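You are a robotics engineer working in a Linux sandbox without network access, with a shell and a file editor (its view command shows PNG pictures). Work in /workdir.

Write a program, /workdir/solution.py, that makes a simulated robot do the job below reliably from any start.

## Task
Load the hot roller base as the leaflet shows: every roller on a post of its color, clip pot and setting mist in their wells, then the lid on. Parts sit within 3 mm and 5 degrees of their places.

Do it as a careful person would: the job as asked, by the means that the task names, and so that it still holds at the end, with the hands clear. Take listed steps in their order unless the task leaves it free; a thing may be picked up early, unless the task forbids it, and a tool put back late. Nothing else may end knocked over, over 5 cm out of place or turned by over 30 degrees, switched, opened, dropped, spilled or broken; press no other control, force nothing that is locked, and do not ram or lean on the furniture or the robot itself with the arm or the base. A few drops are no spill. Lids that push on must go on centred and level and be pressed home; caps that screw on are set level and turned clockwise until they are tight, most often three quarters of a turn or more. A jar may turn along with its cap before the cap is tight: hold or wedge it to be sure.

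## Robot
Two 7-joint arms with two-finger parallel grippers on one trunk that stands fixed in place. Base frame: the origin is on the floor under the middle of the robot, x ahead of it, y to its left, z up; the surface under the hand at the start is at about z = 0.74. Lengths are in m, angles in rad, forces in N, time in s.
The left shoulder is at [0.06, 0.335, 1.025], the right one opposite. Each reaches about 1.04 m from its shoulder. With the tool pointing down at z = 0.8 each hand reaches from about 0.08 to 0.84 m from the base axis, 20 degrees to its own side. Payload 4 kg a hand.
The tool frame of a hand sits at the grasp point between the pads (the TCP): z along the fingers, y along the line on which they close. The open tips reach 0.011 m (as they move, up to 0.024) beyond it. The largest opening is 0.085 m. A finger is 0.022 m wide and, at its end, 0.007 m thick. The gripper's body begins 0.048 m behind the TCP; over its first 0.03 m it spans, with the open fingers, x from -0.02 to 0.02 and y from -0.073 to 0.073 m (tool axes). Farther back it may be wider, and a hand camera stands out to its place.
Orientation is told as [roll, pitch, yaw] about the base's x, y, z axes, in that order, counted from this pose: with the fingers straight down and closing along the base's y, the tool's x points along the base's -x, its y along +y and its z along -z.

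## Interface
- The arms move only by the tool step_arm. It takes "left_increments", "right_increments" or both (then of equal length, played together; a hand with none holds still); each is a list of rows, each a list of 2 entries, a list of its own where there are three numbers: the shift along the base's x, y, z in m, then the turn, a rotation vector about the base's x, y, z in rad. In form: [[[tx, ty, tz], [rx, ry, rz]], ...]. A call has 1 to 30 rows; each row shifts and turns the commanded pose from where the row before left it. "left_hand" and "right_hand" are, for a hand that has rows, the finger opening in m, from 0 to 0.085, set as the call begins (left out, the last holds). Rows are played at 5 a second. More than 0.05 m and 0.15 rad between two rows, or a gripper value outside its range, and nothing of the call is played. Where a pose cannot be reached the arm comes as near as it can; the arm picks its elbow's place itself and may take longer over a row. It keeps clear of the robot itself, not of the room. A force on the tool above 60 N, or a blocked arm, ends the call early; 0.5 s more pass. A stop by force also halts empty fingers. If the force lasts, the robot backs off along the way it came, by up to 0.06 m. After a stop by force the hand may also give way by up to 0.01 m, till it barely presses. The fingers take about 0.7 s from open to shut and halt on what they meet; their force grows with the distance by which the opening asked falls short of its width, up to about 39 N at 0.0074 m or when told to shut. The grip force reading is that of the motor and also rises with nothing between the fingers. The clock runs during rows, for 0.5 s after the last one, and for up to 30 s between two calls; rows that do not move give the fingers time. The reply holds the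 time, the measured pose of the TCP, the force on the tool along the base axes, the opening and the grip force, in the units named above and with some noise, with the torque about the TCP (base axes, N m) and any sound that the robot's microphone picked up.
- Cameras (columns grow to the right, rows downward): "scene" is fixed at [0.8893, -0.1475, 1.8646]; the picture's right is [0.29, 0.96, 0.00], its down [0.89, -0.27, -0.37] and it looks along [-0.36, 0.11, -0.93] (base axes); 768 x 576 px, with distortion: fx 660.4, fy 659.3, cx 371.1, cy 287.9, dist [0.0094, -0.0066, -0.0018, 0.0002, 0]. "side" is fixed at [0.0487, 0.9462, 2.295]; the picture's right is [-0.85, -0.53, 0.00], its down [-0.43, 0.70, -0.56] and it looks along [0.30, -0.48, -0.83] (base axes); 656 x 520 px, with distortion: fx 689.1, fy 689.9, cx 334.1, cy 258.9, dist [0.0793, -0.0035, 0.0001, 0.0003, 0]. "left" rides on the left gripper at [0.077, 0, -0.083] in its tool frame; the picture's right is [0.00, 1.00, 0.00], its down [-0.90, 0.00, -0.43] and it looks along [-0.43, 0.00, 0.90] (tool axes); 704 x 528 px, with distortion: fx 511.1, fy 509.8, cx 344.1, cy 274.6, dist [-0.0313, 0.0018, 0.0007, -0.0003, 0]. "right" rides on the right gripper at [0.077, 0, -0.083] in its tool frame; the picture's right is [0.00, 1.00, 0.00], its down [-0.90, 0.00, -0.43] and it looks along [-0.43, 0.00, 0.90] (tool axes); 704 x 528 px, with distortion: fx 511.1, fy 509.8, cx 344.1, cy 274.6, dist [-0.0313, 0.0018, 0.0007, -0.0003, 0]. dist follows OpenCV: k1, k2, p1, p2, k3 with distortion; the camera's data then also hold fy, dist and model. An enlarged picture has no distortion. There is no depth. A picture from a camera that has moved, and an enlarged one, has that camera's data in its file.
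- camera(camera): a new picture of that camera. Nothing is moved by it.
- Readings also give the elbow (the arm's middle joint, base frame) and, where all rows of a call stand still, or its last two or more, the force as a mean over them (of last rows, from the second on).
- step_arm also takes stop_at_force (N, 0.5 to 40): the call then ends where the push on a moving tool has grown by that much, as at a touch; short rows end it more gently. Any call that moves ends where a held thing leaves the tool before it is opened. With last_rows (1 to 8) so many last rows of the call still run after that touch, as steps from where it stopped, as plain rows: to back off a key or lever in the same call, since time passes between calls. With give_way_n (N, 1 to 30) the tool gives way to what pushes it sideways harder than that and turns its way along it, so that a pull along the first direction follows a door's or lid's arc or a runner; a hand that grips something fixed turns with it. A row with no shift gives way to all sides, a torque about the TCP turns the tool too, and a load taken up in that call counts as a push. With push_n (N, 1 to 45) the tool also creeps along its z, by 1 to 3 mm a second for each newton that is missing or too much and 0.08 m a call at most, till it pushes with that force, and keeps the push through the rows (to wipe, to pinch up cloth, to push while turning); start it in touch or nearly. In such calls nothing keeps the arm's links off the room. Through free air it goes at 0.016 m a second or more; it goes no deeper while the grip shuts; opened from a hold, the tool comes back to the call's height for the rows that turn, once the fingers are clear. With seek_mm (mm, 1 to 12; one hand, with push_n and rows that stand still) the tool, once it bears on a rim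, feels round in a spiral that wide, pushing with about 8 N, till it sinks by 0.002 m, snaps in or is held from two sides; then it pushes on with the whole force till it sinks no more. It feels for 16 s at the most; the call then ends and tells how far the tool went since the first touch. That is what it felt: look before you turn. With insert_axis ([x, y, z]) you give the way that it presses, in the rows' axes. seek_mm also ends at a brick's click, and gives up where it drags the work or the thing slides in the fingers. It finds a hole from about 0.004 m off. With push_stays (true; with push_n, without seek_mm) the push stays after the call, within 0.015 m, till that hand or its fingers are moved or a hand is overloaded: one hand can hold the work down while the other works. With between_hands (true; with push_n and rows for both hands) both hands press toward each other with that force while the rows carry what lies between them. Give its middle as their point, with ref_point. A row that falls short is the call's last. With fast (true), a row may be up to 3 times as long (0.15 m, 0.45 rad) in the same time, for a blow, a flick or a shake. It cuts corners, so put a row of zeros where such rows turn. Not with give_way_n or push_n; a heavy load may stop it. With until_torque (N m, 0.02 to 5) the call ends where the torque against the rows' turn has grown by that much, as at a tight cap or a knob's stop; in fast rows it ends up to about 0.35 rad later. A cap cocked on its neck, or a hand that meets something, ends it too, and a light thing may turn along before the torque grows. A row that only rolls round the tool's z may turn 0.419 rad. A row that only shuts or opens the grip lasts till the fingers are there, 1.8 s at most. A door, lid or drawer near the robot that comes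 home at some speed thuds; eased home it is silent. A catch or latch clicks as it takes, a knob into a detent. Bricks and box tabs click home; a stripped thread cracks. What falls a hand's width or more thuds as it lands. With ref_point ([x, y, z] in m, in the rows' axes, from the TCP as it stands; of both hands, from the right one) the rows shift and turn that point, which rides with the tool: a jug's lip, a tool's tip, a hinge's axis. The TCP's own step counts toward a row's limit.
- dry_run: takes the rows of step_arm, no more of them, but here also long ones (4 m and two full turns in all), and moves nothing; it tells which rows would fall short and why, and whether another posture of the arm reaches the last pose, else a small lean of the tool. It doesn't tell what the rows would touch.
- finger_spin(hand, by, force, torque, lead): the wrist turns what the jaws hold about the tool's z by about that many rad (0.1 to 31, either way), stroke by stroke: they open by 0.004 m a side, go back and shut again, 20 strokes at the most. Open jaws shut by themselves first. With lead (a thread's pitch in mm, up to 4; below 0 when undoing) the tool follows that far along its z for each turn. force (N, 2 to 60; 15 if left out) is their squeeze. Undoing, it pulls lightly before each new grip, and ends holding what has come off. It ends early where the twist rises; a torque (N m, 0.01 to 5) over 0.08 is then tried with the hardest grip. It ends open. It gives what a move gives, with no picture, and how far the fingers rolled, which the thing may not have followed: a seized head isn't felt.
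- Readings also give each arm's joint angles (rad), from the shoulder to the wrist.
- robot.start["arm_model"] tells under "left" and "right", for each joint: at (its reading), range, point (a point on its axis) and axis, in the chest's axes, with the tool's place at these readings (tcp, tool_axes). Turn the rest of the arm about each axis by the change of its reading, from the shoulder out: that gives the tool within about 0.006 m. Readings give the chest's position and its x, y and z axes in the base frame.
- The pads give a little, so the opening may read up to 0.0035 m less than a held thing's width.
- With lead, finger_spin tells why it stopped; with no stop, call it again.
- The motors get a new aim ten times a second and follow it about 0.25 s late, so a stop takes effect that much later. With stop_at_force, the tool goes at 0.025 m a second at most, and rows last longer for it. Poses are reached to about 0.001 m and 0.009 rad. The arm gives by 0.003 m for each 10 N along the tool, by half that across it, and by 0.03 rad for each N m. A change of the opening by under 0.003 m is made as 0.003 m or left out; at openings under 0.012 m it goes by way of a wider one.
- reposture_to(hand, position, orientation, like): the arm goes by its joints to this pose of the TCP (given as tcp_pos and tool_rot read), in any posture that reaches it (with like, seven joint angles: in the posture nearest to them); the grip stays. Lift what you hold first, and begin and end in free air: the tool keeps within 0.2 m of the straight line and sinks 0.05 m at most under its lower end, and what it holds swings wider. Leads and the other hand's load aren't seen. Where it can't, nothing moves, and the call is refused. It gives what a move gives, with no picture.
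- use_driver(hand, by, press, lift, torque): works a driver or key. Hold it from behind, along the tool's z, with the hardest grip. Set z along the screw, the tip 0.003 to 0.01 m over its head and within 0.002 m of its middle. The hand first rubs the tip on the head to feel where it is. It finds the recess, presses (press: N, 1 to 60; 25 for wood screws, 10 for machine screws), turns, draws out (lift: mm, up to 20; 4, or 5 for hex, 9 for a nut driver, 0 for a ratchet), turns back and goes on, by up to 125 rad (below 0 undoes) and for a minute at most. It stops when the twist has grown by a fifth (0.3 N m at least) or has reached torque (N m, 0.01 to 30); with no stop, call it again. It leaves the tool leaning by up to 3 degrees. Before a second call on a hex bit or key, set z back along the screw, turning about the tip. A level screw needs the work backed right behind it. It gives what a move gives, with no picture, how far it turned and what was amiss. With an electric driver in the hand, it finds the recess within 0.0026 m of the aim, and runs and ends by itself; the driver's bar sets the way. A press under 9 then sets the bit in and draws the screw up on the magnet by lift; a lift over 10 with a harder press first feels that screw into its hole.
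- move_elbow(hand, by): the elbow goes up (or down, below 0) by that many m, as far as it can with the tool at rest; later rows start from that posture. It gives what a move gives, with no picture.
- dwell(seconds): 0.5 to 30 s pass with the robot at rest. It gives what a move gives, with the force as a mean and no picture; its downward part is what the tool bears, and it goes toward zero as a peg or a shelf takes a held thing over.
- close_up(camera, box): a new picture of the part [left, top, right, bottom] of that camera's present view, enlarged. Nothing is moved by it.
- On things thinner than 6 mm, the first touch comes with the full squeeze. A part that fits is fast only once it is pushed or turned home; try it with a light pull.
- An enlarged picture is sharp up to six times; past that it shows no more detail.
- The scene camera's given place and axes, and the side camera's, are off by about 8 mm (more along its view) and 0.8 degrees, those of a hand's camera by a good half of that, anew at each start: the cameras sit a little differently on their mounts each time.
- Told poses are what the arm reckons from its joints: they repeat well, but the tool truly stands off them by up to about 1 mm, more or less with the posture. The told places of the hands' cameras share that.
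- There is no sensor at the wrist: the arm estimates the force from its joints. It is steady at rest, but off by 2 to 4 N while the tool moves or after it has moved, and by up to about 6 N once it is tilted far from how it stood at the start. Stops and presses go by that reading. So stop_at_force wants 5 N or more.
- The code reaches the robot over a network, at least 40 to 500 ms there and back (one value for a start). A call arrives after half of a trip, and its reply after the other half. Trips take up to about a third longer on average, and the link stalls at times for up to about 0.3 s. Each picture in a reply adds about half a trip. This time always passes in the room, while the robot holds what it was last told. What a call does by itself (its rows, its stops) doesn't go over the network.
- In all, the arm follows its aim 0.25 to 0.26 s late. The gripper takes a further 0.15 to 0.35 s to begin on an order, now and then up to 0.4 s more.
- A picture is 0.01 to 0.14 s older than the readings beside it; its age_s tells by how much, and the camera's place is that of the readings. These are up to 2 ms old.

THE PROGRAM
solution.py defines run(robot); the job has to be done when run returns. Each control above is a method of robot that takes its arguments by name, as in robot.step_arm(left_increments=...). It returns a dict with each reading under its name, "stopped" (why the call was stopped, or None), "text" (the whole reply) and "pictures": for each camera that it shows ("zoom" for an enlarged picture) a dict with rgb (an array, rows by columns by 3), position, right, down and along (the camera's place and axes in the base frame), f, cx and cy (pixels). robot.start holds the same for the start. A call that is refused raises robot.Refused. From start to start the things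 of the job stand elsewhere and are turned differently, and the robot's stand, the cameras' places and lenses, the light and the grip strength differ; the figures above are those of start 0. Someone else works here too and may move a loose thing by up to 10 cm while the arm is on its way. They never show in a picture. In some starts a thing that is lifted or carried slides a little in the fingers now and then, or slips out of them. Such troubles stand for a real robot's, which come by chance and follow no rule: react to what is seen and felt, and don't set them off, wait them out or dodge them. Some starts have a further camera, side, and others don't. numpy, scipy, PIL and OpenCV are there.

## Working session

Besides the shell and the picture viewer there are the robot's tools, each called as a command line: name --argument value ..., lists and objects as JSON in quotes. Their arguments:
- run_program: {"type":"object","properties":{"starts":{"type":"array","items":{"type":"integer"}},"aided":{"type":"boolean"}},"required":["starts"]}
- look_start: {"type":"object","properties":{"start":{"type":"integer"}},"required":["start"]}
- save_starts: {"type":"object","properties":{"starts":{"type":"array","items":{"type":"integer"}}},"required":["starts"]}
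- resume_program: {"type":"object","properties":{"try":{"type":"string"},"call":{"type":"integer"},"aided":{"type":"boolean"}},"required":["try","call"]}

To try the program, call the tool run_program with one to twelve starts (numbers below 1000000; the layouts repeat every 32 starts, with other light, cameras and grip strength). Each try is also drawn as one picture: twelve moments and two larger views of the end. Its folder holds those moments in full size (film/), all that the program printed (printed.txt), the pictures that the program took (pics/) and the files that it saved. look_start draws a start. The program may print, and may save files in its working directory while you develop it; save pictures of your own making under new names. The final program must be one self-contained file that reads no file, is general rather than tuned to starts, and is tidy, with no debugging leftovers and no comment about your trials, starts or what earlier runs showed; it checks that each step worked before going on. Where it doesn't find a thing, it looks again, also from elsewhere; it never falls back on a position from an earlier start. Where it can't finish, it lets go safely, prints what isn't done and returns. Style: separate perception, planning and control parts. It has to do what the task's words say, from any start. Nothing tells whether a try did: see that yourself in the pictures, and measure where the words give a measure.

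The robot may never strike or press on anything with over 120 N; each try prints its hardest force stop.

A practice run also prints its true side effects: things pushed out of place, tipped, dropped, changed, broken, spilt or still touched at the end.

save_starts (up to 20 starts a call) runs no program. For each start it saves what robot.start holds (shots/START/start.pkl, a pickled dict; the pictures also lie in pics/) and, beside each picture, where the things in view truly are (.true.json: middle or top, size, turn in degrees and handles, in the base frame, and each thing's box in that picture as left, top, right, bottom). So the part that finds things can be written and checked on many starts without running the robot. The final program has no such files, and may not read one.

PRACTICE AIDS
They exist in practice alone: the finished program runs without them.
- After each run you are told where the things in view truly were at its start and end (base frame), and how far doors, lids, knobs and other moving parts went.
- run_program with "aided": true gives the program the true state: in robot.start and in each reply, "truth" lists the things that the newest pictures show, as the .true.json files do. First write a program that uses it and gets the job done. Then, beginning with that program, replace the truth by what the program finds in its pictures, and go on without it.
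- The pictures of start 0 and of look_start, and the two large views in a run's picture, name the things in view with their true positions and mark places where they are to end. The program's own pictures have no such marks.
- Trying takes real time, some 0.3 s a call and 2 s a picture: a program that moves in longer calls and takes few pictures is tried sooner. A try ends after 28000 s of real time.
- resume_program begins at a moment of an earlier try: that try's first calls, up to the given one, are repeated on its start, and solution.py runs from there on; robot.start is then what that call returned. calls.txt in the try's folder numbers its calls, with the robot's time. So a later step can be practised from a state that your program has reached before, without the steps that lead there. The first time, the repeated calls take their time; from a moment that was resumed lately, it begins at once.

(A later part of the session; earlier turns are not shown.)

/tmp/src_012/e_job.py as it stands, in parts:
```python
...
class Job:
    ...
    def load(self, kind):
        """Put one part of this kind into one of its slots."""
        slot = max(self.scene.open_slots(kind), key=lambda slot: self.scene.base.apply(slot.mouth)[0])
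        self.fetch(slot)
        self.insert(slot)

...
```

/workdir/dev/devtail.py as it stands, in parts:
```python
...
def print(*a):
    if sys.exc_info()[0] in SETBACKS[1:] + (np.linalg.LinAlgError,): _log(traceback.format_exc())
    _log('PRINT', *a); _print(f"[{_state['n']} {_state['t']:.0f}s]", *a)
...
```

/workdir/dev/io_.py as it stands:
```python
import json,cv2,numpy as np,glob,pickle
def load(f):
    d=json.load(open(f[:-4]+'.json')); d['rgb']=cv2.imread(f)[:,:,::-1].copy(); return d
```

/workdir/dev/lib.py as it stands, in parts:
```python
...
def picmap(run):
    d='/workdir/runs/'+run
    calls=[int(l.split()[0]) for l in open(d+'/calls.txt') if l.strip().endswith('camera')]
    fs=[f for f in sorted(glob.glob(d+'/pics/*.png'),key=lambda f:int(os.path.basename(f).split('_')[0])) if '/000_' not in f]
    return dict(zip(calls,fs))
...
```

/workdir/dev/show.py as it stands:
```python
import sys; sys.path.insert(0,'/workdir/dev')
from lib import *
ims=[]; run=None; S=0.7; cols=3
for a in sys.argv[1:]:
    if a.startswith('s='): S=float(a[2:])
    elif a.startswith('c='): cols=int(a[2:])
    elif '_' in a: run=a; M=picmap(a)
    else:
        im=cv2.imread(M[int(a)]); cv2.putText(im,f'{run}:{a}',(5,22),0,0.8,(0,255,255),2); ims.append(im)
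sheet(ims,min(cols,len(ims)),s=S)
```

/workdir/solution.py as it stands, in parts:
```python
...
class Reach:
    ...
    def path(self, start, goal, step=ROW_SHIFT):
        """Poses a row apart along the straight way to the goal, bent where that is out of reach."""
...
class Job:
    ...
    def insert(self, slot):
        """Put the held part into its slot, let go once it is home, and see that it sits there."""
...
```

View /workdir/runs/027_start205/film.png

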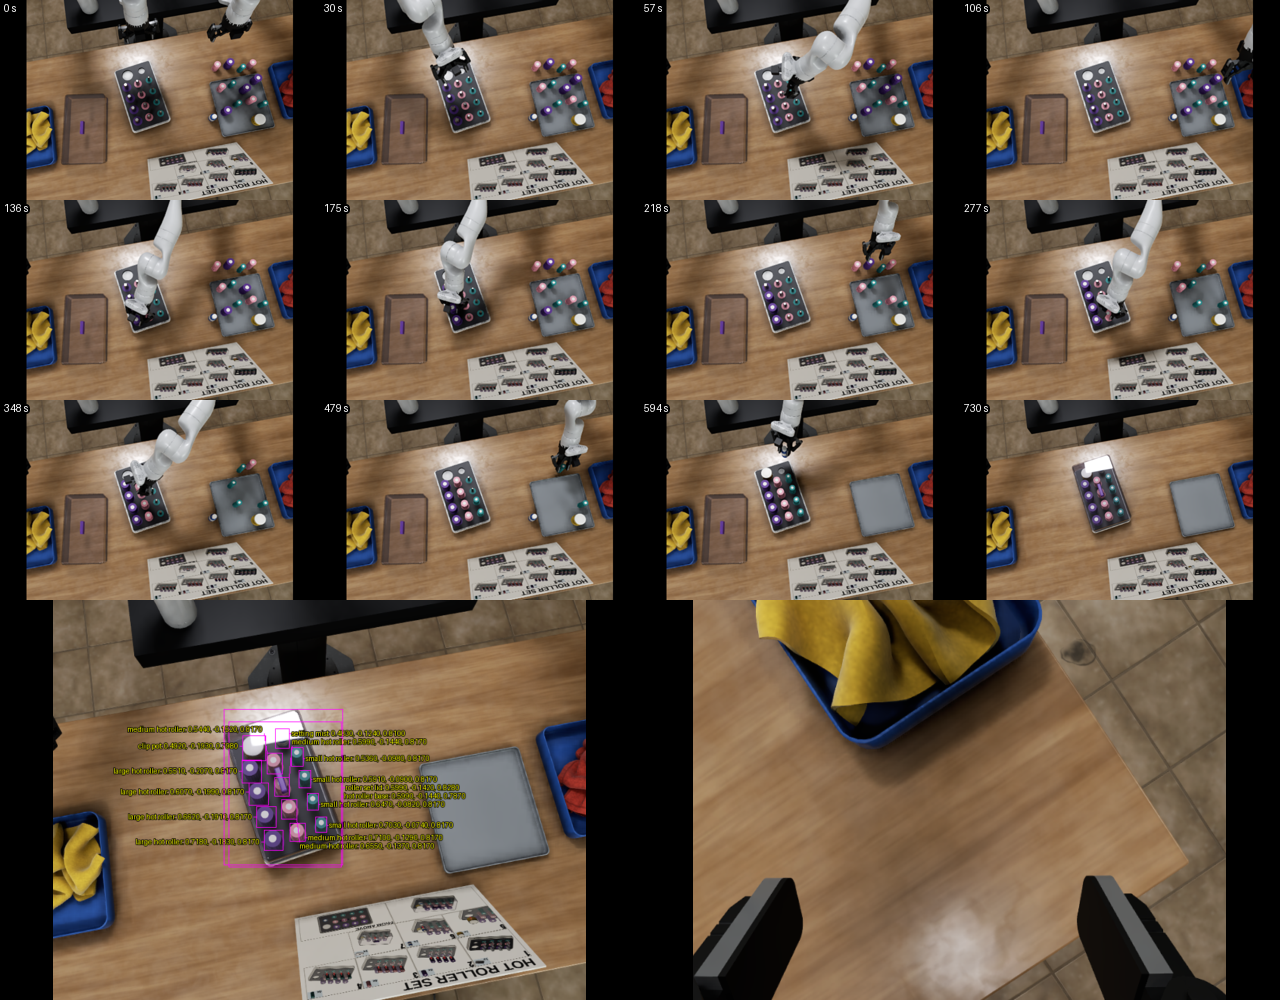

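run_program --starts '[210,211,212,213,214,215,216,217,218,219,220,221]'

```text
start 210: the program ran to its end; ended at 572 s after 405 calls; force stops 0; side effects: none; picture: runs/028_start210/film.png
truly, at the start (base frame, m): hot roller base middle [0.599, -0.063, 0.787], turned 84.0 degrees; large hot roller middle [0.508, 0.254, 0.771], turned 69.0 degrees; large hot roller middle [0.577, 0.394, 0.775], turned -90.0 degrees; large hot roller middle [0.679, 0.443, 0.775], turned 83.0 degrees; large hot roller middle [0.501, 0.323, 0.771], turned 50.0 degrees; medium hot roller middle [0.792, 0.211, 0.771], turned 106.0 degrees; medium hot roller middle [0.633, 0.333, 0.775], turned -134.0 degrees; medium hot roller middle [0.603, 0.467, 0.775], turned -8.0 degrees; medium hot roller middle [0.502, 0.395, 0.771], turned 47.0 degrees; small hot roller middle [0.636, 0.389, 0.775], turned -55.0 degrees; small hot roller middle [0.751, 0.47, 0.775], turned -38.0 degrees; small hot roller middle [0.481, 0.461, 0.771], turned 89.0 degrees; small hot roller middle [0.608, 0.215, 0.771], turned 142.0 degrees; clip pot middle [0.763, 0.415, 0.768], turned -90.0 degrees; setting mist middle [0.748, 0.35, 0.78], turned 93.0 degrees; roller set lid middle [0.668, -0.407, 0.794], turned 177.0 degrees
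truly, at the end (base frame, m): hot roller base middle [0.599, -0.063, 0.787], turned 84.0 degrees; large hot roller middle [0.545, -0.057, 0.817], turned 0.0 degrees; large hot roller middle [0.539, -0.112, 0.817], turned -170.0 degrees; large hot roller middle [0.55, -0.001, 0.817], turned 39.0 degrees; large hot roller middle [0.533, -0.169, 0.817], turned -5.0 degrees; medium hot roller middle [0.588, -0.175, 0.817], turned 67.0 degrees; medium hot roller middle [0.599, -0.063, 0.817], turned -160.0 degrees; medium hot roller middle [0.605, -0.007, 0.817], turned -52.0 degrees; medium hot roller middle [0.594, -0.118, 0.817], turned -11.0 degrees; small hot roller middle [0.661, -0.013, 0.817], turned -91.0 degrees; small hot roller middle [0.642, -0.18, 0.817], turned -101.0 degrees; small hot roller middle [0.648, -0.124, 0.817], turned 70.0 degrees; small hot roller middle [0.654, -0.069, 0.817], turned 150.0 degrees; clip pot middle [0.578, 0.053, 0.798], turned 159.0 degrees; setting mist middle [0.647, 0.046, 0.81], turned 31.0 degrees; roller set lid middle [0.599, -0.063, 0.828], turned -96.0 degrees
The base is loaded and the lid is on.

start 211: the program ran to its end; ended at 553 s after 399 calls; force stops 0; side effects: none; picture: runs/028_start211/film.png
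truly, at the start (base frame, m): hot roller base middle [0.537, 0.105, 0.787], turned -11.0 degrees; large hot roller middle [0.538, 0.515, 0.775], turned 40.0 degrees; large hot roller middle [0.527, 0.444, 0.775], turned -90.0 degrees; large hot roller middle [0.647, 0.328, 0.775], turned -90.0 degrees; large hot roller middle [0.454, 0.389, 0.771], turned 174.0 degrees; medium hot roller middle [0.724, 0.494, 0.775], turned -51.0 degrees; medium hot roller middle [0.549, 0.317, 0.775], turned -81.0 degrees; medium hot roller middle [0.454, 0.454, 0.771], turned -18.0 degrees; medium hot roller middle [0.448, 0.324, 0.771], turned -57.0 degrees; small hot roller middle [0.527, 0.386, 0.775], turned -90.0 degrees; small hot roller middle [0.536, 0.259, 0.771], turned -87.0 degrees; small hot roller middle [0.587, 0.444, 0.775], turned -90.0 degrees; small hot roller middle [0.688, 0.524, 0.775], turned -169.0 degrees; clip pot middle [0.719, 0.427, 0.768], turned -13.0 degrees; setting mist middle [0.646, 0.379, 0.78], turned -80.0 degrees; roller set lid middle [0.532, -0.304, 0.794], turned -19.0 degrees
truly, at the end (base frame, m): hot roller base middle [0.537, 0.105, 0.787], turned -11.0 degrees; large hot roller middle [0.603, 0.149, 0.817], turned -14.0 degrees; large hot roller middle [0.548, 0.159, 0.817], turned -153.0 degrees; large hot roller middle [0.438, 0.18, 0.817], turned -146.0 degrees; large hot roller middle [0.493, 0.169, 0.817], turned 111.0 degrees; medium hot roller middle [0.592, 0.094, 0.817], turned -124.0 degrees; medium hot roller middle [0.428, 0.127, 0.817], turned -118.0 degrees; medium hot roller middle [0.538, 0.105, 0.817], turned -116.0 degrees; medium hot roller middle [0.482, 0.116, 0.817], turned -159.0 degrees; small hot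 roller middle [0.416, 0.072, 0.817], turned -163.0 degrees; small hot roller middle [0.472, 0.061, 0.817], turned -137.0 degrees; small hot roller middle [0.527, 0.05, 0.817], turned -163.0 degrees; small hot roller middle [0.582, 0.04, 0.817], turned 110.0 degrees; clip pot middle [0.655, 0.118, 0.798], turned -40.0 degrees; setting mist middle [0.642, 0.048, 0.81], turned -107.0 degrees; roller set lid middle [0.538, 0.106, 0.828], turned -11.0 degrees
The base is loaded and the lid is on.

start 212: the program ran to its end; ended at 734 s after 422 calls; force stops 0; side effects: none; picture: runs/028_start212/film.png
truly, at the start (base frame, m): hot roller base middle [0.646, 0.008, 0.787], turned -96.0 degrees; large hot roller middle [0.492, 0.402, 0.771], turned 38.0 degrees; large hot roller middle [0.636, 0.462, 0.775], turned -38.0 degrees; large hot roller middle [0.758, 0.271, 0.775], turned -174.0 degrees; large hot roller middle [0.486, 0.481, 0.771], turned -70.0 degrees; medium hot roller middle [0.708, 0.339, 0.775], turned 175.0 degrees; medium hot roller middle [0.503, 0.273, 0.771], turned 173.0 degrees; medium hot roller middle [0.475, 0.331, 0.771], turned -69.0 degrees; medium hot roller middle [0.637, 0.278, 0.775], turned -90.0 degrees; small hot roller middle [0.556, 0.324, 0.775], turned 50.0 degrees; small hot roller middle [0.68, 0.388, 0.775], turned -38.0 degrees; small hot roller middle [0.623, 0.357, 0.775], turned -150.0 degrees; small hot roller middle [0.577, 0.22, 0.771], turned 56.0 degrees; clip pot middle [0.763, 0.454, 0.768], turned -97.0 degrees; setting mist middle [0.76, 0.21, 0.776], turned -162.0 degrees; roller set lid middle [0.626, -0.342, 0.794], turned 88.0 degrees
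truly, at the end (base frame, m): hot roller base middle [0.646, 0.008, 0.787], turned -96.0 degrees; large hot roller middle [0.696, -0.053, 0.817], turned -37.0 degrees; large hot roller middle [0.713, 0.114, 0.817], turned -69.0 degrees; large hot roller middle [0.701, 0.002, 0.817], turned 168.0 degrees; large hot roller middle [0.707, 0.058, 0.817], turned -136.0 degrees; medium hot roller middle [0.652, 0.064, 0.817], turned -135.0 degrees; medium hot roller middle [0.647, 0.008, 0.817], turned -173.0 degrees; medium hot roller middle [0.641, -0.048, 0.817], turned -92.0 degrees; medium hot roller middle [0.658, 0.12, 0.817], turned -104.0 degrees; small hot roller middle [0.586, -0.042, 0.817], turned 60.0 degrees; small hot roller middle [0.603, 0.126, 0.817], turned -64.0 degrees; small hot roller middle [0.592, 0.014, 0.817], turned -143.0 degrees; small hot roller middle [0.597, 0.069, 0.817], turned 68.0 degrees; clip pot middle [0.668, -0.107, 0.798], turned 177.0 degrees; setting mist middle [0.599, -0.101, 0.81], turned 119.0 degrees; roller set lid middle [0.646, 0.009, 0.828], turned 84.0 degrees
The base is loaded and the lid is on.

start 213: the program ran to its end; ended at 643 s after 419 calls; force stops 0; side effects: none; picture: runs/028_start213/film.png
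truly, at the start (base frame, m): hot roller base middle [0.586, 0.066, 0.787], turned -89.0 degrees; large hot roller middle [0.435, 0.496, 0.771], turned -93.0 degrees; large hot roller middle [0.452, 0.373, 0.771], turned 138.0 degrees; large hot roller middle [0.643, 0.27, 0.771], turned -82.0 degrees; large hot roller middle [0.587, 0.502, 0.775], turned -90.0 degrees; medium hot roller middle [0.718, 0.264, 0.771], turned 71.0 degrees; medium hot roller middle [0.527, 0.328, 0.775], turned -90.0 degrees; medium hot roller middle [0.532, 0.464, 0.775], turned -13.0 degrees; medium hot roller middle [0.584, 0.346, 0.775], turned -169.0 degrees; small hot roller middle [0.446, 0.441, 0.771], turned 133.0 degrees; small hot roller middle [0.736, 0.524, 0.775], turned -38.0 degrees; small hot roller middle [0.52, 0.513, 0.775], turned 15.0 degrees; small hot roller middle [0.668, 0.497, 0.775], turned 48.0 degrees; clip pot middle [0.731, 0.445, 0.768], turned 76.0 degrees; setting mist middle [0.606, 0.431, 0.78], turned 17.0 degrees; roller set lid middle [0.601, -0.3, 0.794], turned -92.0 degrees
truly, at the end (base frame, m): hot roller base middle [0.586, 0.066, 0.787], turned -89.0 degrees; large hot roller middle [0.64, 0.122, 0.817], turned 154.0 degrees; large hot roller middle [0.639, 0.178, 0.817], turned 43.0 degrees; large hot roller middle [0.642, 0.01, 0.817], turned -106.0 degrees; large hot roller middle [0.641, 0.066, 0.817], turned -148.0 degrees; medium hot roller middle [0.586, 0.009, 0.817], turned 46.0 degrees; medium hot roller middle [0.584, 0.177, 0.817], turned -96.0 degrees; medium hot roller middle [0.586, 0.065, 0.817], turned -115.0 degrees; medium hot roller middle [0.585, 0.121, 0.817], turned 152.0 degrees; small hot roller middle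 [0.529, 0.176, 0.817], turned 62.0 degrees; small hot roller middle [0.53, 0.12, 0.817], turned -78.0 degrees; small hot roller middle [0.531, 0.064, 0.817], turned -37.0 degrees; small hot roller middle [0.532, 0.008, 0.817], turned -2.0 degrees; clip pot middle [0.623, -0.046, 0.798], turned -36.0 degrees; setting mist middle [0.552, -0.047, 0.81], turned -75.0 degrees; roller set lid middle [0.586, 0.066, 0.828], turned -89.0 degrees
The base is loaded and the lid is on.

start 214: the program ran to its end; ended at 730 s after 423 calls; force stops 0; side effects: none; picture: runs/028_start214/film.png
truly, at the start (base frame, m): hot roller base middle [0.6, -0.038, 0.787], turned -167.0 degrees; large hot roller middle [0.484, 0.216, 0.771], turned 103.0 degrees; large hot roller middle [0.489, 0.295, 0.771], turned 135.0 degrees; large hot roller middle [0.697, 0.178, 0.775], turned -90.0 degrees; large hot roller middle [0.64, 0.245, 0.775], turned 106.0 degrees; medium hot roller middle [0.697, 0.294, 0.775], turned -90.0 degrees; medium hot roller middle [0.638, 0.188, 0.775], turned 11.0 degrees; medium hot roller middle [0.633, 0.352, 0.775], turned 144.0 degrees; medium hot roller middle [0.561, 0.371, 0.775], turned -15.0 degrees; small hot roller middle [0.584, 0.267, 0.775], turned 113.0 degrees; small hot roller middle [0.697, 0.352, 0.775], turned -90.0 degrees; small hot roller middle [0.483, 0.378, 0.771], turned -101.0 degrees; small hot roller middle [0.697, 0.236, 0.775], turned -90.0 degrees; clip pot middle [0.763, 0.315, 0.768], turned -90.0 degrees; setting mist middle [0.772, 0.213, 0.78], turned 173.0 degrees; roller set lid middle [0.576, -0.4, 0.794], turned -135.0 degrees
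truly, at the end (base frame, m): hot roller base middle [0.6, -0.038, 0.787], turned -167.0 degrees; large hot roller middle [0.667, -0.08, 0.817], turned 98.0 degrees; large hot roller middle [0.722, -0.068, 0.817], turned 106.0 degrees; large hot roller middle [0.613, -0.092, 0.817], turned -69.0 degrees; large hot roller middle [0.558, -0.105, 0.817], turned 32.0 degrees; medium hot roller middle [0.655, -0.026, 0.817], turned -168.0 degrees; medium hot roller middle [0.71, -0.013, 0.817], turned -18.0 degrees; medium hot roller middle [0.6, -0.039, 0.817], turned 107.0 degrees; medium hot roller middle [0.545, -0.05, 0.817], turned -51.0 degrees; small hot roller middle [0.588, 0.015, 0.817], turned 89.0 degrees; small hot roller middle [0.642, 0.027, 0.817], turned -131.0 degrees; small hot roller middle [0.534, 0.004, 0.817], turned -140.0 degrees; small hot roller middle [0.698, 0.04, 0.817], turned -109.0 degrees; clip pot middle [0.497, -0.096, 0.798], turned -108.0 degrees; setting mist middle [0.482, -0.029, 0.81], turned 152.0 degrees; roller set lid middle [0.601, -0.038, 0.828], turned -167.0 degrees
The base is loaded and the lid is on.

start 215: the program ran to its end; ended at 818 s after 428 calls; force stops 0; side effects: none; picture: runs/028_start215/film.png
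truly, at the start (base frame, m): hot roller base middle [0.678, -0.01, 0.787], turned 179.0 degrees; large hot roller middle [0.687, 0.236, 0.775], turned -90.0 degrees; large hot roller middle [0.522, 0.246, 0.771], turned -35.0 degrees; large hot roller middle [0.747, 0.178, 0.775], turned -90.0 degrees; large hot roller middle [0.553, 0.313, 0.771], turned -54.0 degrees; medium hot roller middle [0.694, 0.118, 0.771], turned 80.0 degrees; medium hot roller middle [0.614, 0.231, 0.775], turned 6.0 degrees; medium hot roller middle [0.667, 0.343, 0.775], turned 135.0 degrees; medium hot roller middle [0.534, 0.183, 0.771], turned -54.0 degrees; small hot roller middle [0.617, 0.299, 0.775], turned -68.0 degrees; small hot roller middle [0.758, 0.271, 0.775], turned -114.0 degrees; small hot roller middle [0.687, 0.294, 0.775], turned -90.0 degrees; small hot roller middle [0.831, 0.169, 0.775], turned -111.0 degrees; clip pot middle [0.813, 0.315, 0.768], turned -90.0 degrees; setting mist middle [0.836, 0.227, 0.78], turned 116.0 degrees; roller set lid middle [0.64, -0.367, 0.794], turned -3.0 degrees
truly, at the end (base frame, m): hot roller base middle [0.678, -0.011, 0.787], turned 179.0 degrees; large hot roller middle [0.622, -0.065, 0.817], turned -81.0 degrees; large hot roller middle [0.733, -0.066, 0.817], turned -46.0 degrees; large hot roller middle [0.79, -0.066, 0.817], turned -116.0 degrees; large hot roller middle [0.678, -0.066, 0.817], turned -85.0 degrees; medium hot roller middle [0.791, -0.012, 0.817], turned 73.0 degrees; medium hot roller middle [0.735, -0.012, 0.817], turned -47.0 degrees; medium hot roller middle [0.679, -0.01, 0.817], turned 130.0 degrees; medium hot roller middle [0.622, -0.01, 0.817], turned -90.0 degrees; small hot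 roller middle [0.735, 0.044, 0.817], turned -108.0 degrees; small hot roller middle [0.679, 0.044, 0.817], turned -117.0 degrees; small hot roller middle [0.791, 0.043, 0.817], turned -133.0 degrees; small hot roller middle [0.622, 0.046, 0.817], turned 178.0 degrees; clip pot middle [0.564, -0.043, 0.798], turned -115.0 degrees; setting mist middle [0.566, 0.026, 0.81], turned 92.0 degrees; roller set lid middle [0.677, -0.01, 0.828], turned -1.0 degrees
The base is loaded and the lid is on.

start 216: the program ran to its end; ended at 707 s after 449 calls; force stops 0; side effects: none; picture: runs/028_start216/film.png
truly, at the start (base frame, m): hot roller base middle [0.561, -0.089, 0.787], turned -99.0 degrees; large hot roller middle [0.573, 0.287, 0.775], turned 59.0 degrees; large hot roller middle [0.427, 0.244, 0.771], turned 87.0 degrees; large hot roller middle [0.682, 0.225, 0.775], turned -158.0 degrees; large hot roller middle [0.587, 0.352, 0.775], turned -90.0 degrees; medium hot roller middle [0.524, 0.123, 0.771], turned -56.0 degrees; medium hot roller middle [0.527, 0.178, 0.775], turned -90.0 degrees; medium hot roller middle [0.433, 0.366, 0.771], turned 83.0 degrees; medium hot roller middle [0.437, 0.183, 0.771], turned -137.0 degrees; small hot roller middle [0.58, 0.158, 0.775], turned 118.0 degrees; small hot roller middle [0.641, 0.334, 0.775], turned -19.0 degrees; small hot roller middle [0.451, 0.295, 0.771], turned -80.0 degrees; small hot roller middle [0.706, 0.369, 0.775], turned -14.0 degrees; clip pot middle [0.713, 0.315, 0.768], turned -90.0 degrees; setting mist middle [0.706, 0.163, 0.78], turned 98.0 degrees; roller set lid middle [0.604, -0.446, 0.794], turned -93.0 degrees
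truly, at the end (base frame, m): hot roller base middle [0.561, -0.089, 0.787], turned -99.0 degrees; large hot roller middle [0.625, -0.043, 0.817], turned -9.0 degrees; large hot roller middle [0.607, -0.154, 0.817], turned 94.0 degrees; large hot roller middle [0.633, 0.012, 0.817], turned -171.0 degrees; large hot roller middle [0.616, -0.098, 0.817], turned -165.0 degrees; medium hot roller middle [0.562, -0.09, 0.817], turned -31.0 degrees; medium hot roller middle [0.571, -0.034, 0.817], turned -7.0 degrees; medium hot roller middle [0.553, -0.145, 0.817], turned 34.0 degrees; medium hot roller middle [0.579, 0.021, 0.817], turned -175.0 degrees; small hot roller middle [0.524, 0.029, 0.817], turned 102.0 degrees; small hot roller middle [0.516, -0.026, 0.817], turned -76.0 degrees; small hot roller middle [0.507, -0.081, 0.817], turned -166.0 degrees; small hot roller middle [0.498, -0.137, 0.817], turned -134.0 degrees; clip pot middle [0.577, -0.205, 0.798], turned -178.0 degrees; setting mist middle [0.508, -0.195, 0.81], turned 76.0 degrees; roller set lid middle [0.561, -0.089, 0.828], turned 81.0 degrees
setting up the left camera: the views of the base disagree; trying again
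The base is loaded and the lid is on.

start 217: the program ran to its end; ended at 620 s after 427 calls; force stops 0; side effects: none; picture: runs/028_start217/film.png
truly, at the start (base frame, m): hot roller base middle [0.511, 0.01, 0.787], turned 30.0 degrees; large hot roller middle [0.587, 0.336, 0.775], turned -90.0 degrees; large hot roller middle [0.53, 0.43, 0.775], turned -109.0 degrees; large hot roller middle [0.647, 0.278, 0.775], turned -90.0 degrees; large hot roller middle [0.451, 0.464, 0.771], turned 95.0 degrees; medium hot roller middle [0.71, 0.47, 0.775], turned 19.0 degrees; medium hot roller middle [0.527, 0.278, 0.775], turned -90.0 degrees; medium hot roller middle [0.589, 0.261, 0.775], turned -88.0 degrees; medium hot roller middle [0.472, 0.327, 0.771], turned -123.0 degrees; small hot roller middle [0.527, 0.336, 0.775], turned -90.0 degrees; small hot roller middle [0.696, 0.367, 0.775], turned -165.0 degrees; small hot roller middle [0.443, 0.39, 0.771], turned 114.0 degrees; small hot roller middle [0.665, 0.213, 0.771], turned -90.0 degrees; clip pot middle [0.731, 0.285, 0.768], turned -12.0 degrees; setting mist middle [0.623, 0.391, 0.78], turned 141.0 degrees; roller set lid middle [0.535, -0.351, 0.794], turned 151.0 degrees
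truly, at the end (base frame, m): hot roller base middle [0.511, 0.01, 0.787], turned 30.0 degrees; large hot roller middle [0.436, 0.03, 0.817], turned -99.0 degrees; large hot roller middle [0.533, 0.085, 0.817], turned -149.0 degrees; large hot roller middle [0.387, 0.002, 0.817], turned -119.0 degrees; large hot roller middle [0.485, 0.057, 0.817], turned 46.0 degrees; medium hot roller middle [0.56, 0.038, 0.817], turned -27.0 degrees; medium hot roller middle [0.463, -0.017, 0.817], turned -115.0 degrees; medium hot roller middle [0.511, 0.01, 0.817], turned -99.0 degrees; medium hot roller middle [0.413, -0.046, 0.817], turned 161.0 degrees; small hot roller middle [0.49, -0.065, 0.817], turned -133.0 degrees; small hot roller middle [0.586, -0.01, 0.817], turned 159.0 degrees; small hot roller middle [0.44, -0.093, 0.817], turned 17.0 degrees; small hot roller middle [0.538, -0.039, 0.817], turned -116.0 degrees; clip pot middle [0.592, 0.095, 0.798], turned 12.0 degrees; setting mist middle [0.627, 0.034, 0.81], turned 147.0 degrees; roller set lid middle [0.51, 0.01, 0.828], turned -150.0 degrees
the large roller: it slipped out of the fingers; trying again
the large roller: none was to be had where it stood; trying again
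The base is loaded and the lid is on.

start 218: the program ran to its end; ended at 567 s after 401 calls; force stops 0; side effects: none; picture: runs/028_start218/film.png
truly, at the start (base frame, m): hot roller base middle [0.6, -0.073, 0.787], turned 170.0 degrees; large hot roller middle [0.637, 0.24, 0.775], turned -90.0 degrees; large hot roller middle [0.485, 0.247, 0.771], turned -21.0 degrees; large hot roller middle [0.75, 0.176, 0.775], turned -180.0 degrees; large hot roller middle [0.578, 0.282, 0.775], turned 109.0 degrees; medium hot roller middle [0.697, 0.298, 0.775], turned -90.0 degrees; medium hot roller middle [0.471, 0.352, 0.771], turned 61.0 degrees; medium hot roller middle [0.576, 0.356, 0.775], turned -90.0 degrees; medium hot roller middle [0.637, 0.182, 0.775], turned -90.0 degrees; small hot roller middle [0.577, 0.196, 0.775], turned -21.0 degrees; small hot roller middle [0.766, 0.375, 0.775], turned 42.0 degrees; small hot roller middle [0.483, 0.163, 0.771], turned 18.0 degrees; small hot roller middle [0.64, 0.112, 0.771], turned 24.0 degrees; clip pot middle [0.763, 0.32, 0.768], turned -90.0 degrees; setting mist middle [0.746, 0.261, 0.78], turned -106.0 degrees; roller set lid middle [0.645, -0.382, 0.794], turned -94.0 degrees
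truly, at the end (base frame, m): hot roller base middle [0.6, -0.073, 0.787], turned 170.0 degrees; large hot roller middle [0.536, -0.118, 0.817], turned -89.0 degrees; large hot roller middle [0.591, -0.128, 0.817], turned -51.0 degrees; large hot roller middle [0.646, -0.137, 0.817], turned 154.0 degrees; large hot roller middle [0.701, -0.147, 0.817], turned 77.0 degrees; medium hot roller middle [0.711, -0.093, 0.817], turned -144.0 degrees; medium hot roller middle [0.545, -0.063, 0.817], turned -23.0 degrees; medium hot roller middle [0.6, -0.073, 0.817], turned -148.0 degrees; medium hot roller middle [0.656, -0.083, 0.817], turned -136.0 degrees; small hot roller middle [0.721, -0.038, 0.817], turned -35.0 degrees; small hot roller middle [0.556, -0.009, 0.817], turned -61.0 degrees; small hot roller middle [0.61, -0.018, 0.817], turned 17.0 degrees; small hot roller middle [0.666, -0.029, 0.817], turned 24.0 degrees; clip pot middle [0.482, -0.087, 0.798], turned -79.0 degrees; setting mist middle [0.496, -0.017, 0.81], turned -139.0 degrees; roller set lid middle [0.6, -0.072, 0.828], turned -10.0 degrees
The base is loaded and the lid is on.

start 219: the program ran to its end; ended at 1487 s after 650 calls; force stops 0; side effects: hr spray on the floor; picture: runs/028_start219/film.png
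truly, at the start (base frame, m): hot roller base middle [0.546, -0.134, 0.787], turned 164.0 degrees; large hot roller middle [0.587, 0.236, 0.775], turned -90.0 degrees; large hot roller middle [0.446, 0.263, 0.771], turned 73.0 degrees; large hot roller middle [0.666, 0.161, 0.775], turned -11.0 degrees; large hot roller middle [0.587, 0.352, 0.775], turned -90.0 degrees; medium hot roller middle [0.657, 0.106, 0.771], turned 15.0 degrees; medium hot roller middle [0.527, 0.178, 0.775], turned -90.0 degrees; medium hot roller middle [0.422, 0.159, 0.771], turned -78.0 degrees; medium hot roller middle [0.42, 0.363, 0.771], turned -16.0 degrees; small hot roller middle [0.524, 0.342, 0.775], turned -26.0 degrees; small hot roller middle [0.647, 0.352, 0.775], turned -90.0 degrees; small hot roller middle [0.587, 0.294, 0.775], turned -90.0 degrees; small hot roller middle [0.588, 0.107, 0.771], turned -75.0 degrees; clip pot middle [0.713, 0.315, 0.768], turned -90.0 degrees; setting mist middle [0.737, 0.248, 0.78], turned 117.0 degrees; roller set lid middle [0.535, -0.454, 0.794], turned -24.0 degrees
truly, at the end (base frame, m): hot roller base middle [0.546, -0.134, 0.787], turned 164.0 degrees; large hot roller middle [0.64, -0.218, 0.817], turned -125.0 degrees; large hot roller middle [0.585, -0.203, 0.817], turned -3.0 degrees; large hot roller middle [0.478, -0.173, 0.817], turned -1.0 degrees; large hot roller middle [0.531, -0.188, 0.817], turned -179.0 degrees; medium hot roller middle [0.6, -0.15, 0.817], turned -30.0 degrees; medium hot roller middle [0.654, -0.165, 0.817], turned -142.0 degrees; medium hot roller middle [0.493, -0.12, 0.817], turned -148.0 degrees; medium hot roller middle [0.547, -0.134, 0.817], turned -44.0 degrees; small hot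 roller middle [0.508, -0.066, 0.817], turned -83.0 degrees; small hot roller middle [0.67, -0.112, 0.817], turned -147.0 degrees; small hot roller middle [0.562, -0.081, 0.817], turned -141.0 degrees; small hot roller middle [0.616, -0.096, 0.817], turned -79.0 degrees; clip pot middle [0.428, -0.136, 0.798], turned -126.0 degrees; setting mist middle [0.173, 0.248, 0.015], turned 161.0 degrees; roller set lid middle [0.535, -0.454, 0.794], turned -24.0 degrees
the setting mist: it slipped out of the fingers; trying again
the setting mist: a fallen part has rolled on; trying again
the setting mist: the hand cannot get at a part; trying again
the setting mist: the hand cannot get at a part; trying again
the setting mist: the hand cannot get at a part; trying again
the setting mist: the hand cannot get at a part; trying again
the setting mist: the hand cannot get at a part; trying again
the setting mist: the hand cannot get at a part; trying again
the setting mist: the hand cannot get at a part; trying again
the setting mist: the hand cannot get at a part; trying again
the setting mist: the hand cannot get at a part; trying again
the setting mist: the hand cannot get at a part; trying again
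Giving up: the setting mist did not work out.
Not done: 1 x setting mist, lid

start 220: the program ran to its end; ended at 664 s after 426 calls; force stops 0; side effects: none; picture: runs/028_start220/film.png
truly, at the start (base frame, m): hot roller base middle [0.651, -0.008, 0.787], turned 159.0 degrees; large hot roller middle [0.614, 0.337, 0.775], turned 105.0 degrees; large hot roller middle [0.627, 0.394, 0.775], turned -90.0 degrees; large hot roller middle [0.747, 0.278, 0.775], turned -90.0 degrees; large hot roller middle [0.526, 0.39, 0.771], turned 31.0 degrees; medium hot roller middle [0.827, 0.27, 0.775], turned 43.0 degrees; medium hot roller middle [0.662, 0.27, 0.775], turned 173.0 degrees; medium hot roller middle [0.55, 0.472, 0.771], turned 5.0 degrees; medium hot roller middle [0.532, 0.251, 0.771], turned 179.0 degrees; small hot roller middle [0.641, 0.461, 0.775], turned -77.0 degrees; small hot roller middle [0.738, 0.381, 0.775], turned -123.0 degrees; small hot roller middle [0.687, 0.394, 0.775], turned -90.0 degrees; small hot roller middle [0.747, 0.336, 0.775], turned -90.0 degrees; clip pot middle [0.813, 0.415, 0.768], turned -90.0 degrees; setting mist middle [0.81, 0.356, 0.78], turned -129.0 degrees; roller set lid middle [0.631, -0.331, 0.794], turned 25.0 degrees
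truly, at the end (base frame, m): hot roller base middle [0.651, -0.008, 0.787], turned 159.0 degrees; large hot roller middle [0.631, -0.06, 0.817], turned 69.0 degrees; large hot roller middle [0.683, -0.079, 0.817], turned -160.0 degrees; large hot roller middle [0.578, -0.04, 0.817], turned -164.0 degrees; large hot roller middle [0.736, -0.1, 0.817], turned -9.0 degrees; medium hot roller middle [0.598, 0.013, 0.817], turned -22.0 degrees; medium hot roller middle [0.755, -0.049, 0.817], turned 105.0 degrees; medium hot roller middle [0.65, -0.008, 0.817], turned -124.0 degrees; medium hot roller middle [0.702, -0.028, 0.817], turned 121.0 degrees; small hot roller middle [0.723, 0.023, 0.817], turned -155.0 degrees; small hot roller middle [0.67, 0.043, 0.817], turned -142.0 degrees; small hot roller middle [0.775, 0.003, 0.817], turned -140.0 degrees; small hot roller middle [0.619, 0.063, 0.817], turned -166.0 degrees; clip pot middle [0.532, 0.001, 0.798], turned -82.0 degrees; setting mist middle [0.558, 0.065, 0.81], turned -160.0 degrees; roller set lid middle [0.652, -0.008, 0.828], turned -21.0 degrees
The base is loaded and the lid is on.

start 221: the program ran to its end; ended at 684 s after 405 calls; force stops 0; side effects: none; picture: runs/028_start221/film.png
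truly, at the start (base frame, m): hot roller base middle [0.635, 0.03, 0.787], turned 161.0 degrees; large hot roller middle [0.587, 0.277, 0.775], turned -21.0 degrees; large hot roller middle [0.577, 0.344, 0.775], turned -90.0 degrees; large hot roller middle [0.78, 0.212, 0.775], turned -108.0 degrees; large hot roller middle [0.637, 0.402, 0.775], turned -90.0 degrees; medium hot roller middle [0.697, 0.344, 0.775], turned -90.0 degrees; medium hot roller middle [0.474, 0.366, 0.771], turned -154.0 degrees; medium hot roller middle [0.584, 0.413, 0.775], turned -59.0 degrees; medium hot roller middle [0.614, 0.209, 0.775], turned 146.0 degrees; small hot roller middle [0.473, 0.217, 0.771], turned 166.0 degrees; small hot roller middle [0.647, 0.345, 0.775], turned -18.0 degrees; small hot roller middle [0.497, 0.419, 0.771], turned 27.0 degrees; small hot roller middle [0.745, 0.326, 0.775], turned -143.0 degrees; clip pot middle [0.76, 0.399, 0.768], turned 99.0 degrees; setting mist middle [0.659, 0.279, 0.78], turned -83.0 degrees; roller set lid middle [0.666, -0.325, 0.794], turned -59.0 degrees
truly, at the end (base frame, m): hot roller base middle [0.635, 0.03, 0.787], turned 161.0 degrees; large hot roller middle [0.67, -0.04, 0.817], turned -45.0 degrees; large hot roller middle [0.723, -0.058, 0.817], turned -122.0 degrees; large hot roller middle [0.617, -0.023, 0.817], turned -131.0 degrees; large hot roller middle [0.565, -0.005, 0.817], turned -96.0 degrees; medium hot roller middle [0.742, -0.006, 0.817], turned -177.0 degrees; medium hot roller middle [0.582, 0.047, 0.817], turned 113.0 degrees; medium hot roller middle [0.636, 0.029, 0.817], turned -137.0 degrees; medium hot roller middle [0.688, 0.012, 0.817], turned 93.0 degrees; small hot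 roller middle [0.653, 0.082, 0.817], turned 154.0 degrees; small hot roller middle [0.759, 0.047, 0.817], turned -68.0 degrees; small hot roller middle [0.6, 0.1, 0.817], turned -13.0 degrees; small hot roller middle [0.706, 0.064, 0.817], turned 160.0 degrees; clip pot middle [0.517, 0.033, 0.798], turned 61.0 degrees; setting mist middle [0.539, 0.101, 0.81], turned -104.0 degrees; roller set lid middle [0.634, 0.03, 0.828], turned -19.0 degrees
The base is loaded and the lid is on.
```

```bash
cd /workdir; md5sum solution.py; sed -n 318,420p runs/028_start219/calls.txt | awk '{printf "%s:%s:%s ", $1,$2,substr($4,1,3)}'; echo; python3 - <<'EOF'
import sys; sys.path.insert(0,'dev')
from lib import *
M=picmap('028_start219')
for n,f in M.items():
    if 325<n<420:
        j=json.load(open(f[:-3]+'json')); print(n,os.path.basename(f)[-9:-4],np.round(np.array(j['position'])*1000).astype(int),end='; ')
EOF
```

```text
df9dcf1e01644fba8d99f91ba8aea64b  solution.py
318:551.5:ste 319:551.9:cam 320:555.4:ste 321:555.8:cam 322:557.6:ste 323:559.3:ste 324:560.5:ste 325:561.9:ste 326:565.1:ste 327:565.6:cam 328:566.2:cam 329:567.7:ste 330:569.8:ste 331:571.5:ste 332:571.9:cam 333:575.5:ste 334:577.2:ste 335:577.6:cam 336:579.5:ste 337:579.8:cam 338:582.5:ste 339:582.9:cam 340:586.1:ste 341:588.5:ste 342:588.8:cam 343:593.3:ste 344:593.7:cam 345:596.2:ste 346:596.6:cam 347:599.4:ste 348:599.8:cam 349:601.5:ste 350:603.4:ste 351:605.3:ste 352:605.8:cam 353:607.3:ste 354:609.4:ste 355:611.3:ste 356:611.7:cam 357:615.8:ste 358:617.3:ste 359:617.7:cam 360:619.8:ste 361:620.1:cam 362:623.5:ste 363:623.9:cam 364:626.6:ste 365:628.9:ste 366:629.3:cam 367:632.5:ste 368:634.5:ste 369:636.1:ste 370:642.5:rep 371:644.3:ste 372:644.7:cam 373:646.2:ste 374:653.2:rep 375:654.5:ste 376:654.9:cam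 377:661.1:rep 378:662.4:ste 379:662.8:cam 380:670.3:ste 381:670.7:cam 382:675.1:ste 383:675.5:cam 384:678.6:ste 385:679.0:cam 386:682.3:ste 387:682.7:cam 388:687.8:ste 389:688.2:cam 390:692.8:ste 391:693.2:cam 392:697.6:ste 393:698.0:cam 394:703.1:ste 395:703.5:cam 396:708.1:ste 397:708.6:cam 398:713.8:rep 399:716.3:ste 400:716.7:cam 401:720.4:ste 402:720.9:cam 403:724.8:ste 404:725.2:cam 405:730.5:ste 406:730.9:cam 407:736.8:rep 408:738.4:ste 409:738.8:cam 410:740.5:ste 411:745.4:rep 412:746.9:ste 413:747.3:cam 414:749.1:ste 415:753.8:rep 416:755.3:ste 417:755.7:cam 418:759.1:ste 419:763.7:rep 420:765.0:ste 
327 _left [524 -96 945]; 328 _left [524 -96 945]; 332 _left [ 525  -95 1018]; 335 _left [746 310 958]; 337 _left [746 312 929]; 339 _left [747 312 894]; 342 _left [ 747  312 1021]; 344 _left [ 416 -125 1021]; 346 _left [ 604  -42 1021]; 348 _left [ 417 -127 1022]; 352 _left [ 455 -160  924]; 356 _left [ 454 -160 1018]; 359 _left [770 240 982]; 361 _left [770 241 954]; 363 _left [770 242 901]; 366 _left [ 770  242 1028]; 372 _left [ 585   21 1099]; 376 _left [ 413   -8 1132]; 379 _left [ 460 -158 1131]; 381 _left [ 456    2 1159]; 383 _left [ 544  360 1202]; 385 _left [ 744  330 1202]; 387 _left [ 603   99 1202]; 389 _left [ 623  581 1202]; 391 _left [ 403  148 1203]; 393 _left [ 423  552 1201]; 395 _left [ 802   99 1203]; 397 _left [ 523 -102 1202]; 400 right [ 543 -360 1203]; 402 right [ 744 -330 1202]; 404 right [ 603  -99 1203]; 406 right [ 624 -582 1202]; 409 right [ 363 -784  997]; 413 right [ 606 -773 1030]; 417 right [ 578 -516 1030]; 
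```

```bash
cd /workdir; python3 dev/show.py 028_start219 363 366 372 376 381 383 387 391 393 s=0.6 c=3
```

```text
(no output)
```

View /workdir/dev/t.png

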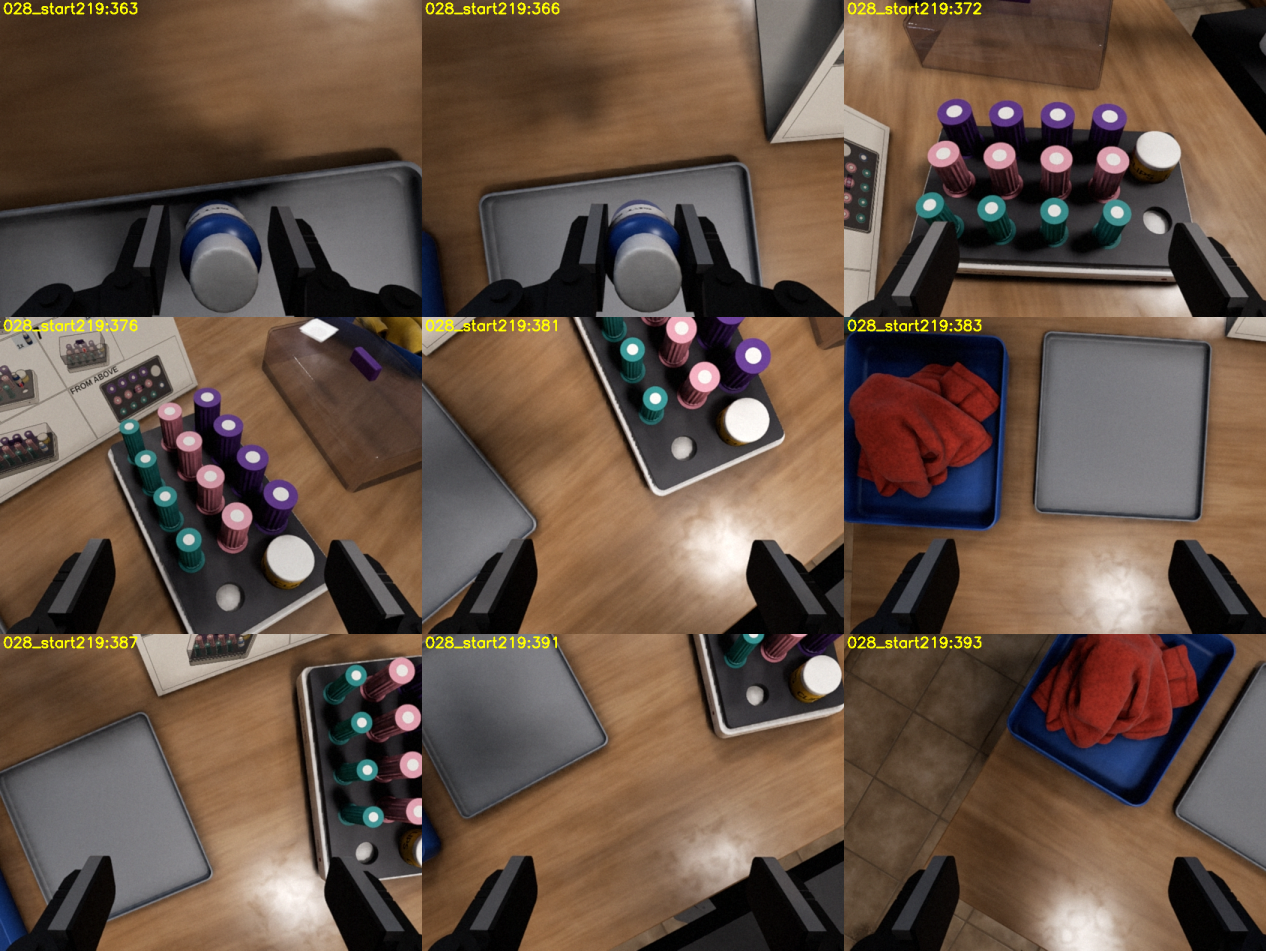

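```bash
cd /workdir; python3 - <<'EOF'
import sys; sys.path.insert(0,'dev')
from lib import *
M=picmap('028_start219')
for n,f in M.items():
    if 405<n<480:
        j=json.load(open(f[:-3]+'json')); print(n,os.path.basename(f)[-9:-4],np.round(np.array(j['position'])*1000).astype(int),end='; ')
EOF
python3 dev/show.py 028_start219 400 406 409 413 417 421 s=0.6 c=3
```

```text
406 right [ 624 -582 1202]; 409 right [ 363 -784  997]; 413 right [ 606 -773 1030]; 417 right [ 578 -516 1030]; 421 right [ 528 -360 1164]; 423 right [ 527   -1 1164]; 426 right [ 429 -765  921]; 429 right [ 472 -678 1158]; 432 right [ 352 -836 1030]; 436 right [ 592 -807  996]; 440 right [ 578 -581  997]; 444 right [ 528 -360 1164]; 446 right [ 528    2 1164]; 448 right [ 469 -681 1158]; 451 right [ 367 -819  998]; 455 right [ 592 -807  996]; 459 right [ 594 -565 1030]; 463 right [ 528 -360 1164]; 465 right [ 528    0 1163]; 467 right [ 470 -680 1160]; 470 right [ 367 -820  996]; 474 right [ 593 -806  997]; 478 right [ 579 -581  996]; 
```

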